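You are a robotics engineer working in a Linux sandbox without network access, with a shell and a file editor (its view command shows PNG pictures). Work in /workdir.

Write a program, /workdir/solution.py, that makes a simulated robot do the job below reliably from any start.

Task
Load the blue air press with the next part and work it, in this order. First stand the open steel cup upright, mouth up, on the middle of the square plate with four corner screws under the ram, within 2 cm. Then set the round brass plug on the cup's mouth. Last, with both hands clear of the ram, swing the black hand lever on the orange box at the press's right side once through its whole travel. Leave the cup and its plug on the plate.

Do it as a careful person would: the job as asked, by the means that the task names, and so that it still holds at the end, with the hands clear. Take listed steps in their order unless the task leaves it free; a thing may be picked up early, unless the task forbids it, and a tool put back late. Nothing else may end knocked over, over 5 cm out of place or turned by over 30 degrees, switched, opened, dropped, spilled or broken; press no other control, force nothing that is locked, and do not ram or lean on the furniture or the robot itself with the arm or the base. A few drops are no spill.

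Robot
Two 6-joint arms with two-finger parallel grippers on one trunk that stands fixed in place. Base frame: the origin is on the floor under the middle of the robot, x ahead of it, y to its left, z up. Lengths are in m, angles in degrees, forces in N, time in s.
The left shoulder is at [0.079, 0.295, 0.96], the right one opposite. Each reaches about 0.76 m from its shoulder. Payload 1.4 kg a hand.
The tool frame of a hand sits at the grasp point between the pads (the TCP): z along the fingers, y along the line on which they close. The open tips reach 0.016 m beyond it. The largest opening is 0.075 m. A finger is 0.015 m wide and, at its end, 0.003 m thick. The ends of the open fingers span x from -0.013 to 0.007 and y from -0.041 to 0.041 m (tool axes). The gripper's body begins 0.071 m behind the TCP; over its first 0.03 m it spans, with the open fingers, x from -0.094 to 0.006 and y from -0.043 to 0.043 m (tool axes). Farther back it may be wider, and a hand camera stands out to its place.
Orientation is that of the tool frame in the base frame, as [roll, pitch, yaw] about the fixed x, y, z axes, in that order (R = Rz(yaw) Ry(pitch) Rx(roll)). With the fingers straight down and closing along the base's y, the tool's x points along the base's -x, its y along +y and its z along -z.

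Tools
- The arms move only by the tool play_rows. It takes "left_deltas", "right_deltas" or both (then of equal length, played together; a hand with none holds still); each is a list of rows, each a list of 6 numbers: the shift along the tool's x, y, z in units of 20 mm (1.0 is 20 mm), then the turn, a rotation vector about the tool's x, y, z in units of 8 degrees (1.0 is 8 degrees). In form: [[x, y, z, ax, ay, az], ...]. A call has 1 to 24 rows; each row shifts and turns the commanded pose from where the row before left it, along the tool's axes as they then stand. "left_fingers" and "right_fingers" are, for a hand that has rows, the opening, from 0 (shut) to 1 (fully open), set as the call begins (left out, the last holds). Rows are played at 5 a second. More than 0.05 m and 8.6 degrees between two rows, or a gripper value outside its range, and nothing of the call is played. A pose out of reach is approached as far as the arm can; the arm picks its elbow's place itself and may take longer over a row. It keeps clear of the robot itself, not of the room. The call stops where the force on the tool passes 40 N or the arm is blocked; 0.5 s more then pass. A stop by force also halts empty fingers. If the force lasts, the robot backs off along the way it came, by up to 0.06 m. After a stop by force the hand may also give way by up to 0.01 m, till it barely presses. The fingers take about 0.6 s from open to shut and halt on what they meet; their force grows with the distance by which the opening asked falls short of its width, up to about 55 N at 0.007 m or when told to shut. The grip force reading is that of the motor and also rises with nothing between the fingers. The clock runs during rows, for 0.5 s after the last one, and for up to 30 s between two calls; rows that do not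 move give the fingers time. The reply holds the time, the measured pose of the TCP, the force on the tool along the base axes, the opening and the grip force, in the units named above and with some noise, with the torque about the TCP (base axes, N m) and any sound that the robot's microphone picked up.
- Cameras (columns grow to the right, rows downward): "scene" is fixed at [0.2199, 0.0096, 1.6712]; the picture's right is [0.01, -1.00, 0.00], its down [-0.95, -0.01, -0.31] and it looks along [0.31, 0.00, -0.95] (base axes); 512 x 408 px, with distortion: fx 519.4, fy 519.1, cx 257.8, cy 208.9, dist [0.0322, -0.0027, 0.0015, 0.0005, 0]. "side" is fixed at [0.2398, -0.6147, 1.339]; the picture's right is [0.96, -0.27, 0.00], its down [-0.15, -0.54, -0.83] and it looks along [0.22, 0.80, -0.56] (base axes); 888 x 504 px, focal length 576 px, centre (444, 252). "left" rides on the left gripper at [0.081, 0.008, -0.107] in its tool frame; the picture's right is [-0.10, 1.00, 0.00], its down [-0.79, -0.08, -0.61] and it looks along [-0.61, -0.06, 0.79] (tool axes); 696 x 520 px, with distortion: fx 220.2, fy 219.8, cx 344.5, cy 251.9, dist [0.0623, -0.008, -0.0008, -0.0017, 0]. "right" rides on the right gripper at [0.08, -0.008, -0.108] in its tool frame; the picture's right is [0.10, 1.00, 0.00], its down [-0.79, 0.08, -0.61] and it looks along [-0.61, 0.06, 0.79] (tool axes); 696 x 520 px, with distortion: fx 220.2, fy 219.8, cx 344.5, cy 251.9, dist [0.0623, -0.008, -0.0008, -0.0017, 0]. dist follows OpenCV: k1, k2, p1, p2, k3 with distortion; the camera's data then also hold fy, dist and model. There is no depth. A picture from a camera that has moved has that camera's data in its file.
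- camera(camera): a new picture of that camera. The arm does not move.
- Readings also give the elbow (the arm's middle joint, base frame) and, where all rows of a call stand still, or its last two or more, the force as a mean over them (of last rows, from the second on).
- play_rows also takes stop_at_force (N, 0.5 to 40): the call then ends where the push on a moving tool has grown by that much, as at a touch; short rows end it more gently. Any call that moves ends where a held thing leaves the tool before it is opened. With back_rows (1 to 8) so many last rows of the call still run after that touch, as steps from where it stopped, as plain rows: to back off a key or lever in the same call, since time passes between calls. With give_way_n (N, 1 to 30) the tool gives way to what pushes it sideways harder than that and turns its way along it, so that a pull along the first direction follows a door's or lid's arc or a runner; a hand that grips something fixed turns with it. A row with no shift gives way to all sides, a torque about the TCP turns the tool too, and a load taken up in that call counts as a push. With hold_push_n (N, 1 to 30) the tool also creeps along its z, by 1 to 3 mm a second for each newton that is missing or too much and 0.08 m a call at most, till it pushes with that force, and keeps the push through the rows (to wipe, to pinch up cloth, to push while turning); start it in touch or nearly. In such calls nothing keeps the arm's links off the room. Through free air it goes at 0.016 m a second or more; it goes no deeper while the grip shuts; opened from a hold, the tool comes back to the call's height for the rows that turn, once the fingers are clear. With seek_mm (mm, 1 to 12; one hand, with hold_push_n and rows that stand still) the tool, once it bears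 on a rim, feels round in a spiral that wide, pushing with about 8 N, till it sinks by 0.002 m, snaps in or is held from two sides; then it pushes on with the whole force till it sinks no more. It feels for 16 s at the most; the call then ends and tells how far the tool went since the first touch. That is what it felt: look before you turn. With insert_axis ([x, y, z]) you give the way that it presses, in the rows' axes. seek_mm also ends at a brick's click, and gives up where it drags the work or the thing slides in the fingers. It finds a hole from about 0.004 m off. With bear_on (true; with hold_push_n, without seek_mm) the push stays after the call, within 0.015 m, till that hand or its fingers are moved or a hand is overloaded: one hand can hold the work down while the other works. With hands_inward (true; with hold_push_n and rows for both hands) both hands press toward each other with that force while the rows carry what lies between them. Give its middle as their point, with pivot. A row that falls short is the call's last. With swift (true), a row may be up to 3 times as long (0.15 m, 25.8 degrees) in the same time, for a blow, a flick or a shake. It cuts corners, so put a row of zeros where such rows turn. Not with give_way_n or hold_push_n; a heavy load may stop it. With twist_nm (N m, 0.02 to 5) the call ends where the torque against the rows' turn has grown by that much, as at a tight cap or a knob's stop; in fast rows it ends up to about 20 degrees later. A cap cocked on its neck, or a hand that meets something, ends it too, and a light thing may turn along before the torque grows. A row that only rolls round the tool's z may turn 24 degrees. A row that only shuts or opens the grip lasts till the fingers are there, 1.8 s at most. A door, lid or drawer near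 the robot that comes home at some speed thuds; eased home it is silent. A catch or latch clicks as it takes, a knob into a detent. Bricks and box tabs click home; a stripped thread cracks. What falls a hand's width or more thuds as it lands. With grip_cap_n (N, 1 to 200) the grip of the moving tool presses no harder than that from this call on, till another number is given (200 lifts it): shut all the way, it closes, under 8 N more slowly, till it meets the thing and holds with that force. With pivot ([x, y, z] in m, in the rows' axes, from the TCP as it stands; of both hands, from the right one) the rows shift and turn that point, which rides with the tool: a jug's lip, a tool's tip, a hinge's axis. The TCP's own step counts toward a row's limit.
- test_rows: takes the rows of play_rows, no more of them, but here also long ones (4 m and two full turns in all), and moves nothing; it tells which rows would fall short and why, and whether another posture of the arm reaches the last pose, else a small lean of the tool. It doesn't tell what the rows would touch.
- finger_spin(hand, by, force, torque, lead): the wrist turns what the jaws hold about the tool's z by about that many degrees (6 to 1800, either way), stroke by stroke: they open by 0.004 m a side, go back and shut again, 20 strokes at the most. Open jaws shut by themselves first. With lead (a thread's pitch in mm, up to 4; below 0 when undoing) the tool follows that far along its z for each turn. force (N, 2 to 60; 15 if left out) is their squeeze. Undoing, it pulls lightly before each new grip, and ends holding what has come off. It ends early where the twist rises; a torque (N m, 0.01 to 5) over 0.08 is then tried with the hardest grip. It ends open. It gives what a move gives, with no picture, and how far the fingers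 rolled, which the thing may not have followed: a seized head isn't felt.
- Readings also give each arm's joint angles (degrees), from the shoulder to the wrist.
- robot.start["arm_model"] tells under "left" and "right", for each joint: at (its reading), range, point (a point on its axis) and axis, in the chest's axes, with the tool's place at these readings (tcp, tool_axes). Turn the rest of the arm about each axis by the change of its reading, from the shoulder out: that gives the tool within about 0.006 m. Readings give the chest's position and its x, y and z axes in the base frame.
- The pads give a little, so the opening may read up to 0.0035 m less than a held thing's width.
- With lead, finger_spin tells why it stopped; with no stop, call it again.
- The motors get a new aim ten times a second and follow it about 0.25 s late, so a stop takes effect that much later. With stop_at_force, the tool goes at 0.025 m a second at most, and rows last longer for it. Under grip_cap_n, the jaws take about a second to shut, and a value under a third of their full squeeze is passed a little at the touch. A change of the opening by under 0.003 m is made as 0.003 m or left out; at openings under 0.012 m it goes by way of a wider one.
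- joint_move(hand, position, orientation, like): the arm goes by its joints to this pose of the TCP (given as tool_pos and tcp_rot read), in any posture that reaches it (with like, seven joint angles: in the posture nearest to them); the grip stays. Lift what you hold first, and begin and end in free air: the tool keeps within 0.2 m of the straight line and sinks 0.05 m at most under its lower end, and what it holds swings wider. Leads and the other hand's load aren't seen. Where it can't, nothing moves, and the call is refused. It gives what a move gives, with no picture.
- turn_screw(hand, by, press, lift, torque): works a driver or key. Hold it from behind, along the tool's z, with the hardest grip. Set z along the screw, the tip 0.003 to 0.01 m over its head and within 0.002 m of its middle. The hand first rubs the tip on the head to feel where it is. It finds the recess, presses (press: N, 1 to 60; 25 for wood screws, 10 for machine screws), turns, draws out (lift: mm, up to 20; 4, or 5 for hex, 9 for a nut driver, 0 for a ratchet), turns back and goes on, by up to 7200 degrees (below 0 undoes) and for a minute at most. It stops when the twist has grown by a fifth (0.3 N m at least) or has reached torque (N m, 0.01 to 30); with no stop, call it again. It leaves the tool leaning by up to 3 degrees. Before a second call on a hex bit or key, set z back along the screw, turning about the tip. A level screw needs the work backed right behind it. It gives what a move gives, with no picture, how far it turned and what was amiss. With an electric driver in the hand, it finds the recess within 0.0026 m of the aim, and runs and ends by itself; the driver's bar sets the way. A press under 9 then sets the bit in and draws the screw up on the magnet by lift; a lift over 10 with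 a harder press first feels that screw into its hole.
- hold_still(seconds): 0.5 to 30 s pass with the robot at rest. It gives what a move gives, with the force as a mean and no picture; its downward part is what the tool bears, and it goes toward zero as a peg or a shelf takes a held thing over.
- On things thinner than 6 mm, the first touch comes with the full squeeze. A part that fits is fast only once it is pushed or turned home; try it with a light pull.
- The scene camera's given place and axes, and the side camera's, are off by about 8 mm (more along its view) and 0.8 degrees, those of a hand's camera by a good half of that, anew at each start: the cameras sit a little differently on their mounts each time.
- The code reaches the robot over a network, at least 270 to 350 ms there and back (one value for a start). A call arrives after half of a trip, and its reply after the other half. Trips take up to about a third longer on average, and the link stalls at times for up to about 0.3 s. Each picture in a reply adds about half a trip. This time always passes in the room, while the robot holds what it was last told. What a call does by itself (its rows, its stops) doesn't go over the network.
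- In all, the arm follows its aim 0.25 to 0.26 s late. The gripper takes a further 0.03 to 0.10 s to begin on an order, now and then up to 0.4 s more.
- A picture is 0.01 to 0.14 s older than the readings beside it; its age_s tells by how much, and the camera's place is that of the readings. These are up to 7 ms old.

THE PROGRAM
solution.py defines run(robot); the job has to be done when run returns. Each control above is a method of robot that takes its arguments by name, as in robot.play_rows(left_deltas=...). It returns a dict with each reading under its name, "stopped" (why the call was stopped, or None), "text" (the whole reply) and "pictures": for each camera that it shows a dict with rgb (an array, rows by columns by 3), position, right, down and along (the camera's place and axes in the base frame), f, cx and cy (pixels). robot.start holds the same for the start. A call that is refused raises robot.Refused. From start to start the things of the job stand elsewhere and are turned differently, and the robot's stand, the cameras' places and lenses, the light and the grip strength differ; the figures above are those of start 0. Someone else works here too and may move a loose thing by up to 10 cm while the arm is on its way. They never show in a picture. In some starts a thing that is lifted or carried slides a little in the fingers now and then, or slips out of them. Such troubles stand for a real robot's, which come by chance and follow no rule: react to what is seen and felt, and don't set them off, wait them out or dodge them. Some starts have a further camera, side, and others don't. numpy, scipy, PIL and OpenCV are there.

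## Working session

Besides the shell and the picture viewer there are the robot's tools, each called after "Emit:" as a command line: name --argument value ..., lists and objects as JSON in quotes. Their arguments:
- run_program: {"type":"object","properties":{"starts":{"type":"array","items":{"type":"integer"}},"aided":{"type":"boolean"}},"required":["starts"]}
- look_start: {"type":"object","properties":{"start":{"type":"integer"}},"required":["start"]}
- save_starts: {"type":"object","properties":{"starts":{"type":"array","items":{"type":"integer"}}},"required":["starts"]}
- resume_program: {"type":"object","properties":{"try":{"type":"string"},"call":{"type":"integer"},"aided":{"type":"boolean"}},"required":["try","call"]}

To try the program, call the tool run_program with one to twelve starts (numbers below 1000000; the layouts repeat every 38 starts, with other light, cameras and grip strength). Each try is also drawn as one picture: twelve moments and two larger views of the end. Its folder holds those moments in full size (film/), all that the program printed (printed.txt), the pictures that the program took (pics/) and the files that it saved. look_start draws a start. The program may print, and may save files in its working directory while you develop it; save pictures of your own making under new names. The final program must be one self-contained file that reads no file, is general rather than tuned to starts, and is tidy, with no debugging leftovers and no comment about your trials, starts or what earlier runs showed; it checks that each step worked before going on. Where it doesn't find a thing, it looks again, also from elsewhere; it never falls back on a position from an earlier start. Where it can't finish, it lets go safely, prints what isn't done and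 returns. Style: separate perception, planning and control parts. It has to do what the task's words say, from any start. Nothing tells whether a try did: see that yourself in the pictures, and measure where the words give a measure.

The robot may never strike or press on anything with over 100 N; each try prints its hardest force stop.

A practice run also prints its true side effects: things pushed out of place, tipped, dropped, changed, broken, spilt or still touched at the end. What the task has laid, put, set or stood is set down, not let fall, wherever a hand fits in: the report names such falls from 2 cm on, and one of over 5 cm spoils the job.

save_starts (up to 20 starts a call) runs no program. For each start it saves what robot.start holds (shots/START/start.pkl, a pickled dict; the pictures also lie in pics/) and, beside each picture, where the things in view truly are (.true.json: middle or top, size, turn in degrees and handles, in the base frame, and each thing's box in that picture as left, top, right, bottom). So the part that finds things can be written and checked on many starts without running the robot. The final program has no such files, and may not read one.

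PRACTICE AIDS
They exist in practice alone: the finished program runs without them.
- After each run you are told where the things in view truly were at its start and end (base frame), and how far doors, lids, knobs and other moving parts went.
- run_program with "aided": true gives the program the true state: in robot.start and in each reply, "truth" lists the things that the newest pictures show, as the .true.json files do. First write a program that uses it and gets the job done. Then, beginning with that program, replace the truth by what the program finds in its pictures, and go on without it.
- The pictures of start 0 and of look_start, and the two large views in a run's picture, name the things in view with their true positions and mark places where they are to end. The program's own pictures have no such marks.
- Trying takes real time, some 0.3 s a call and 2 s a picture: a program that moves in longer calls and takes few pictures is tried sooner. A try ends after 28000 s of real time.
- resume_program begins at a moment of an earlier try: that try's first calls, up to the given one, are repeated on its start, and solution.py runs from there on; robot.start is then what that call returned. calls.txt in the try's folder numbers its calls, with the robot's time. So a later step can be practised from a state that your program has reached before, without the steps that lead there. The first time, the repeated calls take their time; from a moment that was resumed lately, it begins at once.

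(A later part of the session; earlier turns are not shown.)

View /workdir/runs/028_start1017/film.png

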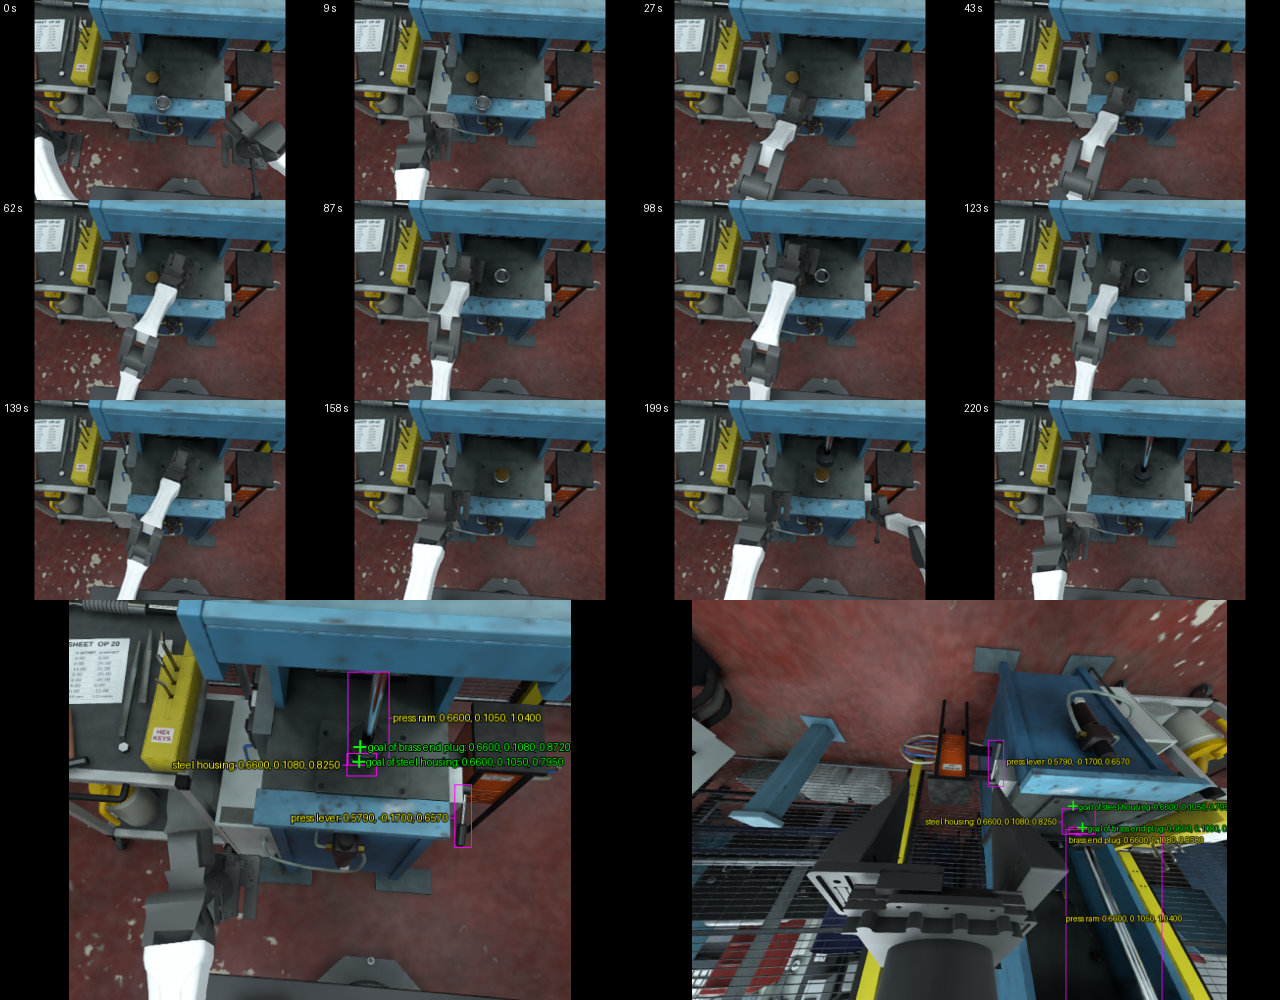

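View /workdir/runs/028_start1031/film.png

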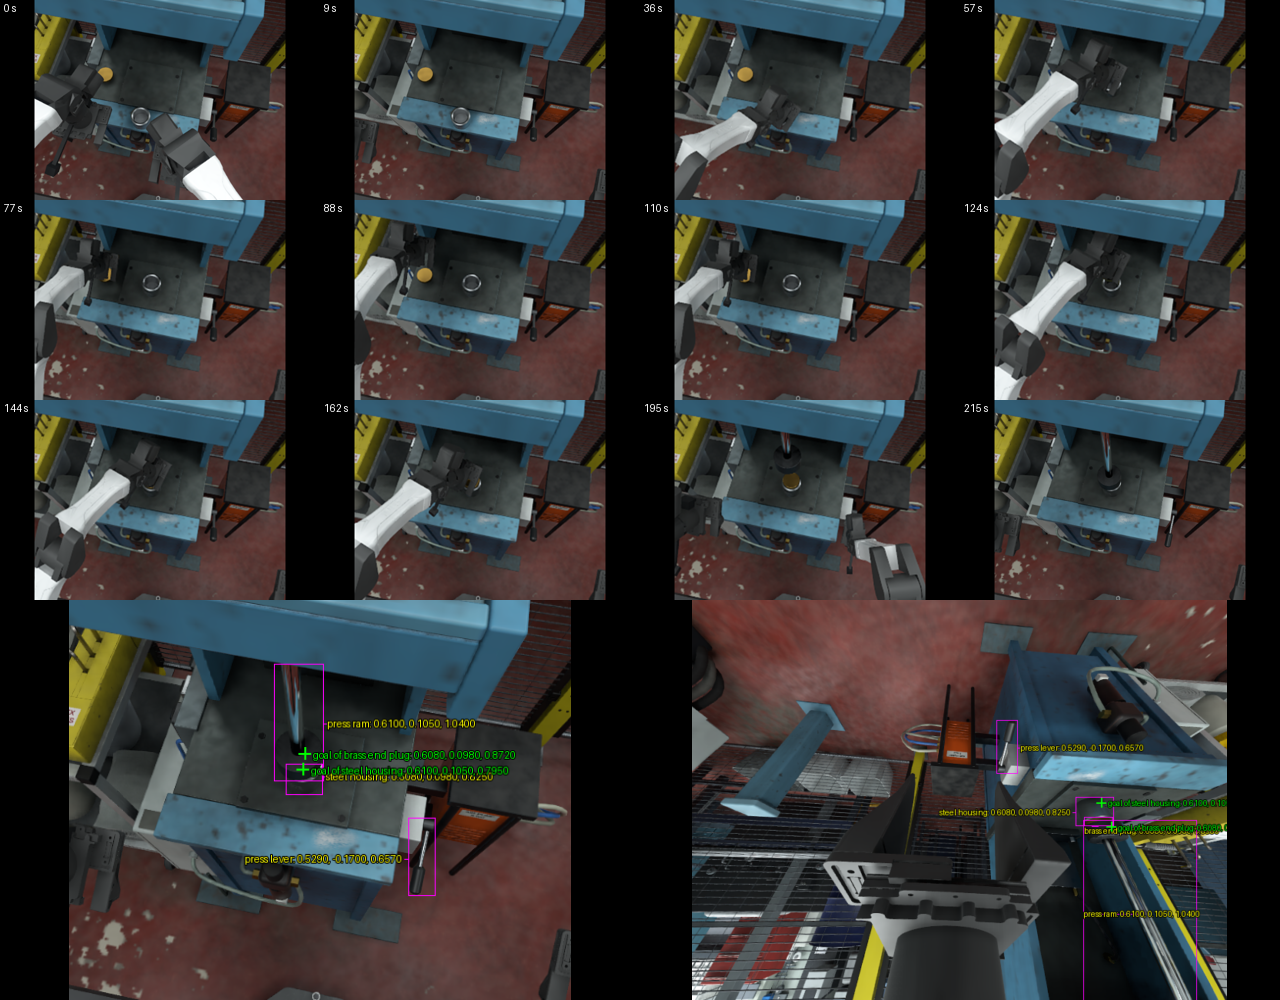

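```bash
cd /workdir && cmp solution.py runs/028_start1080/solution.py && echo same file && grep -nE "open\(|pickle|import |truth|trace" solution.py; python - <<'E'
import glob,cv2,numpy as np
ims=[]
for d in sorted(glob.glob('runs/028_*')):
    f=sorted(glob.glob(d+'/pics/*_left.png'))[-1]
    im=cv2.imread(f);im=((im/255.)**0.65*255).astype(np.uint8)[::-1,::-1][230:410,240:450]
    im=cv2.resize(im,(420,360),interpolation=cv2.INTER_CUBIC).copy();cv2.putText(im,d[14:],(5,25),0,0.8,(0,255,255),2);ims.append(im)
cv2.imwrite('v/a.png',np.vstack([np.hstack(ims[i:i+4]) for i in (0,4,8)]))
ims=[]
for s in (1017,1031):
    d=f'runs/028_start{s}'
    cams=[int(l.split()[0]) for l in open(d+'/calls.txt') if 'camera' in l]
    P=sorted(f for f in glob.glob(d+'/pics/*.png') if not f.split('/')[-1].startswith('000'))
    for c,f in list(zip(cams,P))[5:17]:
        im=cv2.imread(f);im=((im/255.)**0.65*255).astype(np.uint8)[::-1,::-1][130:430,170:530]
        im=cv2.resize(im,(300,250),interpolation=cv2.INTER_AREA).copy();cv2.putText(im,f'{s} {c}',(5,20),0,0.6,(0,255,255),2);ims.append(im)
cv2.imwrite('v/b.png',np.vstack([np.hstack(ims[i:i+6]) for i in range(0,24,6)]))
E
```

```text
same file
8:import copy
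10:import cv2
11:import numpy as np
12:from scipy.spatial.transform import Rotation
```

View /workdir/v/a.png

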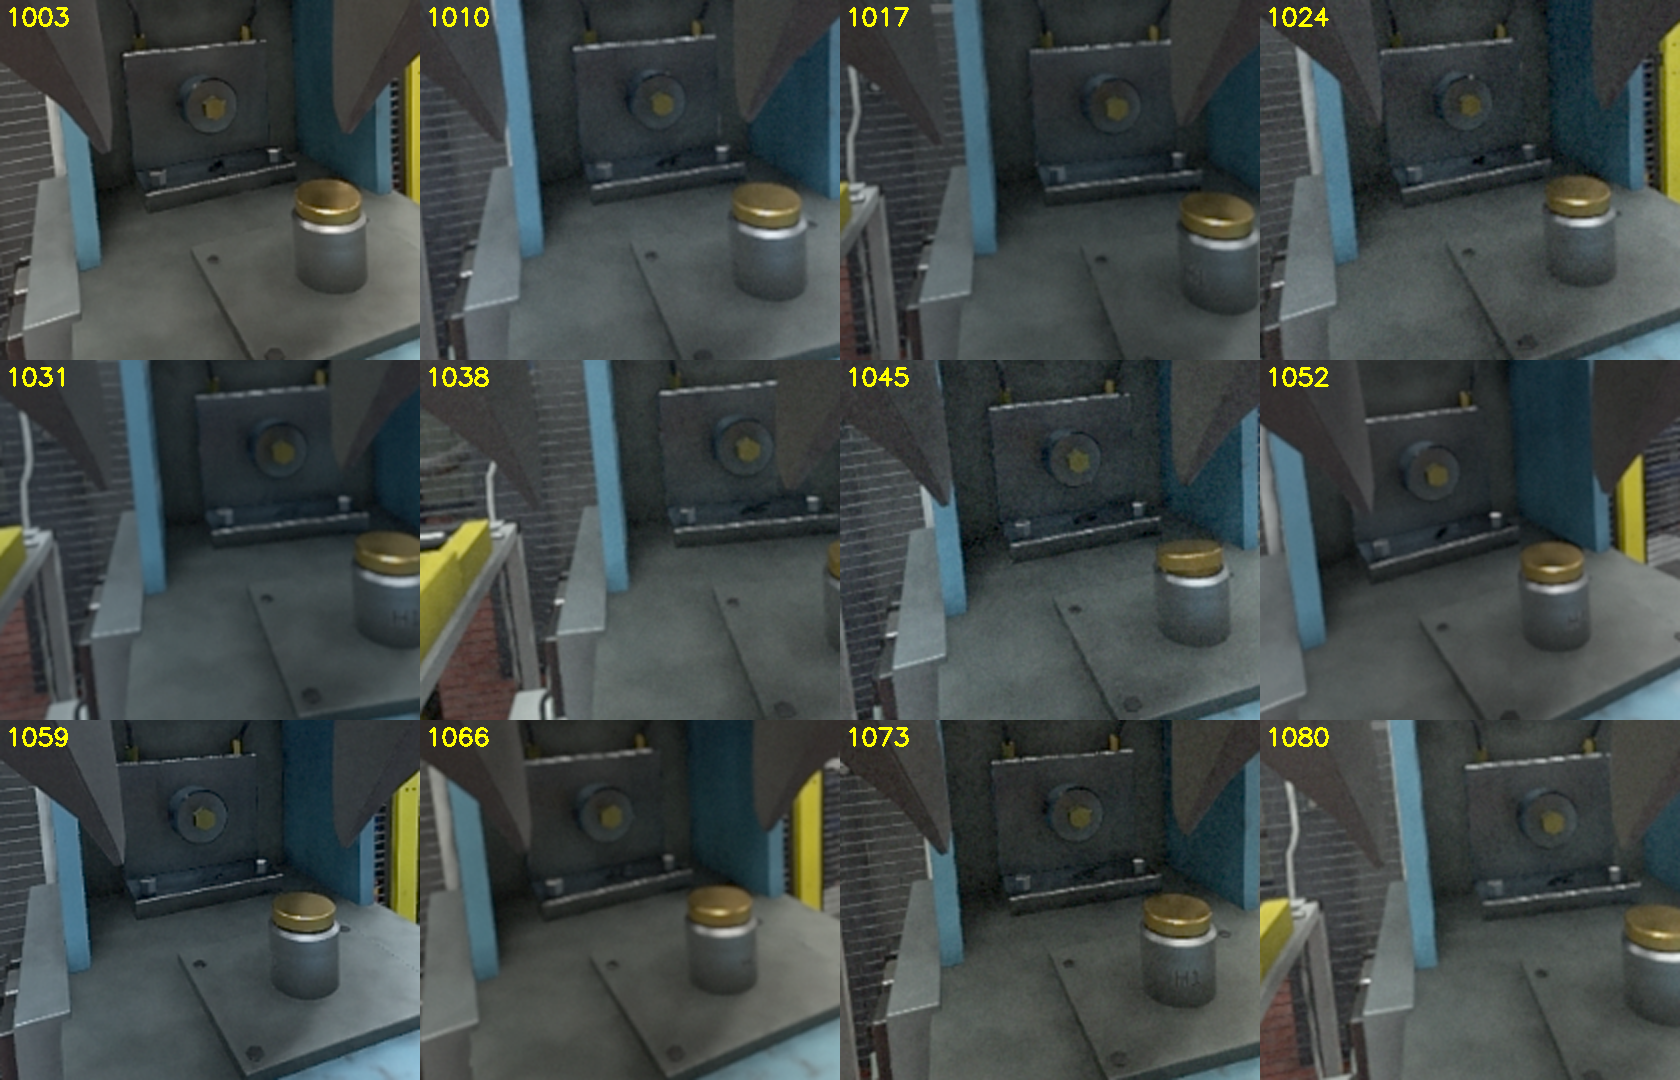

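View /workdir/v/b.png

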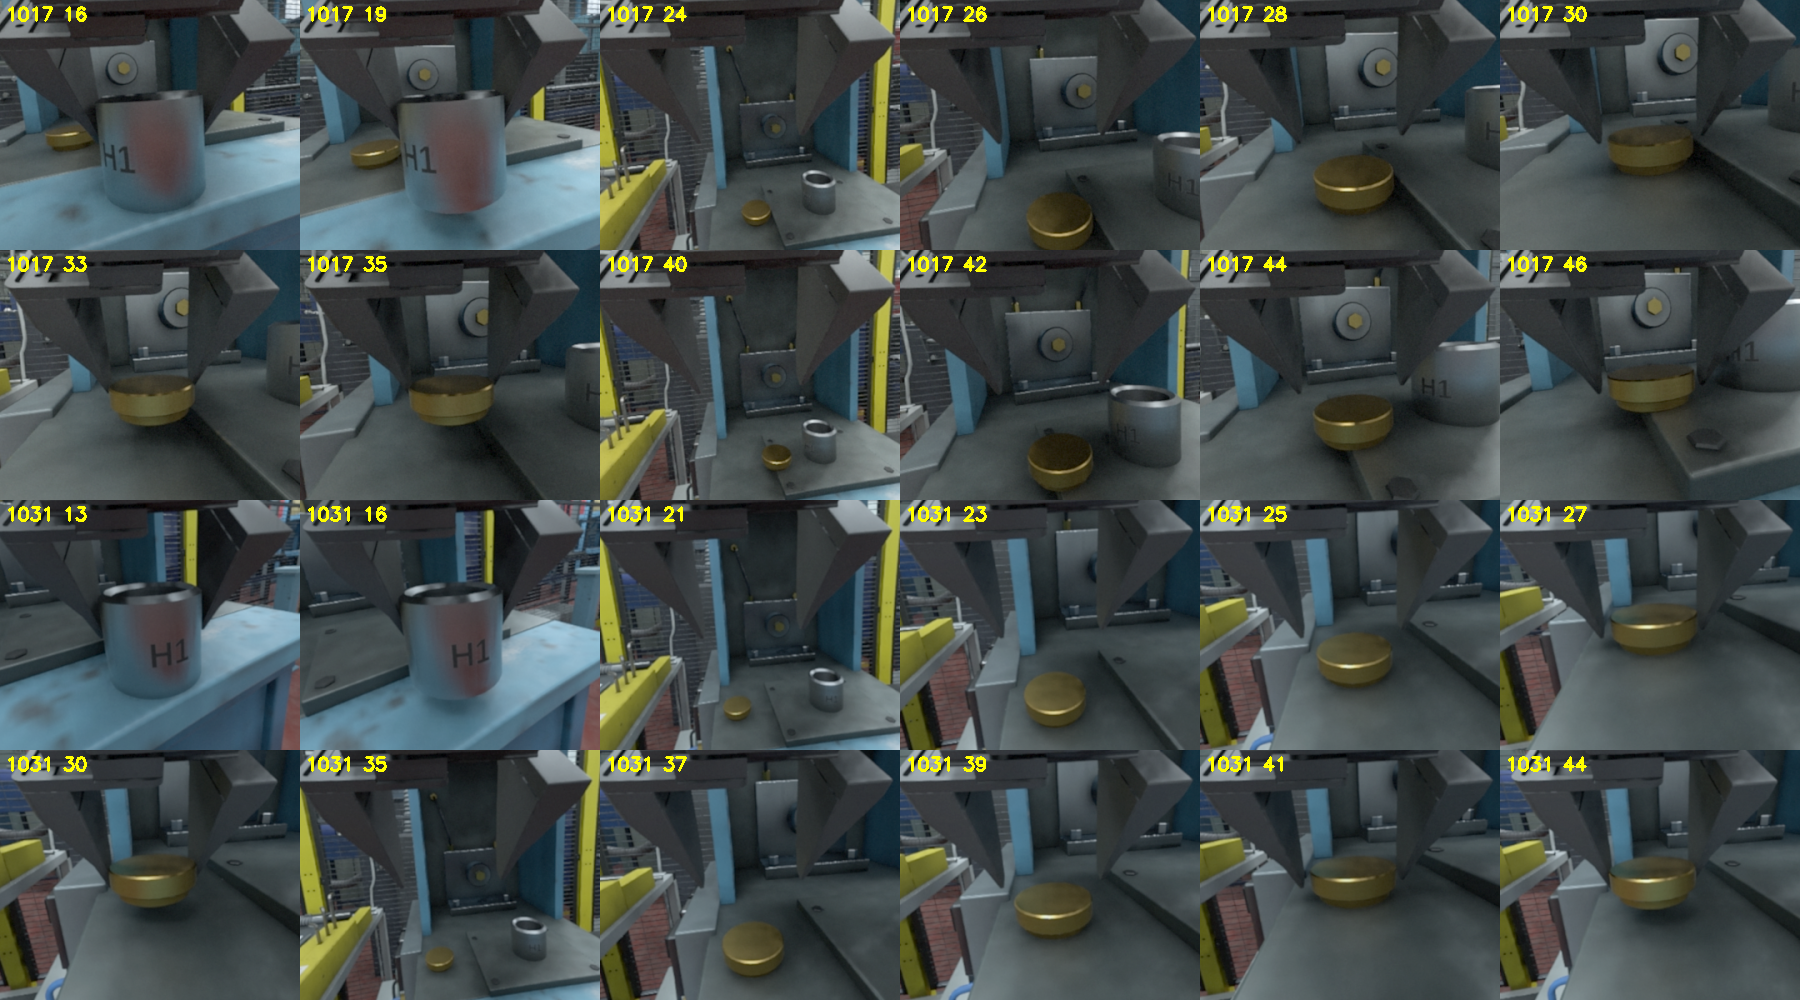

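```bash
cd /workdir && cmp solution.py final.py && echo same && python3 -m py_compile solution.py && echo compiles && wc -l solution.py && grep -nE "truth|open\(|pickle|np\.load|imread|imwrite|\.save\(" solution.py; ls -d */ | head -50
```

```text
same
compiles
1293 solution.py
__pycache__/
old/
pics/
runs/
shots/
start0/
v/
```

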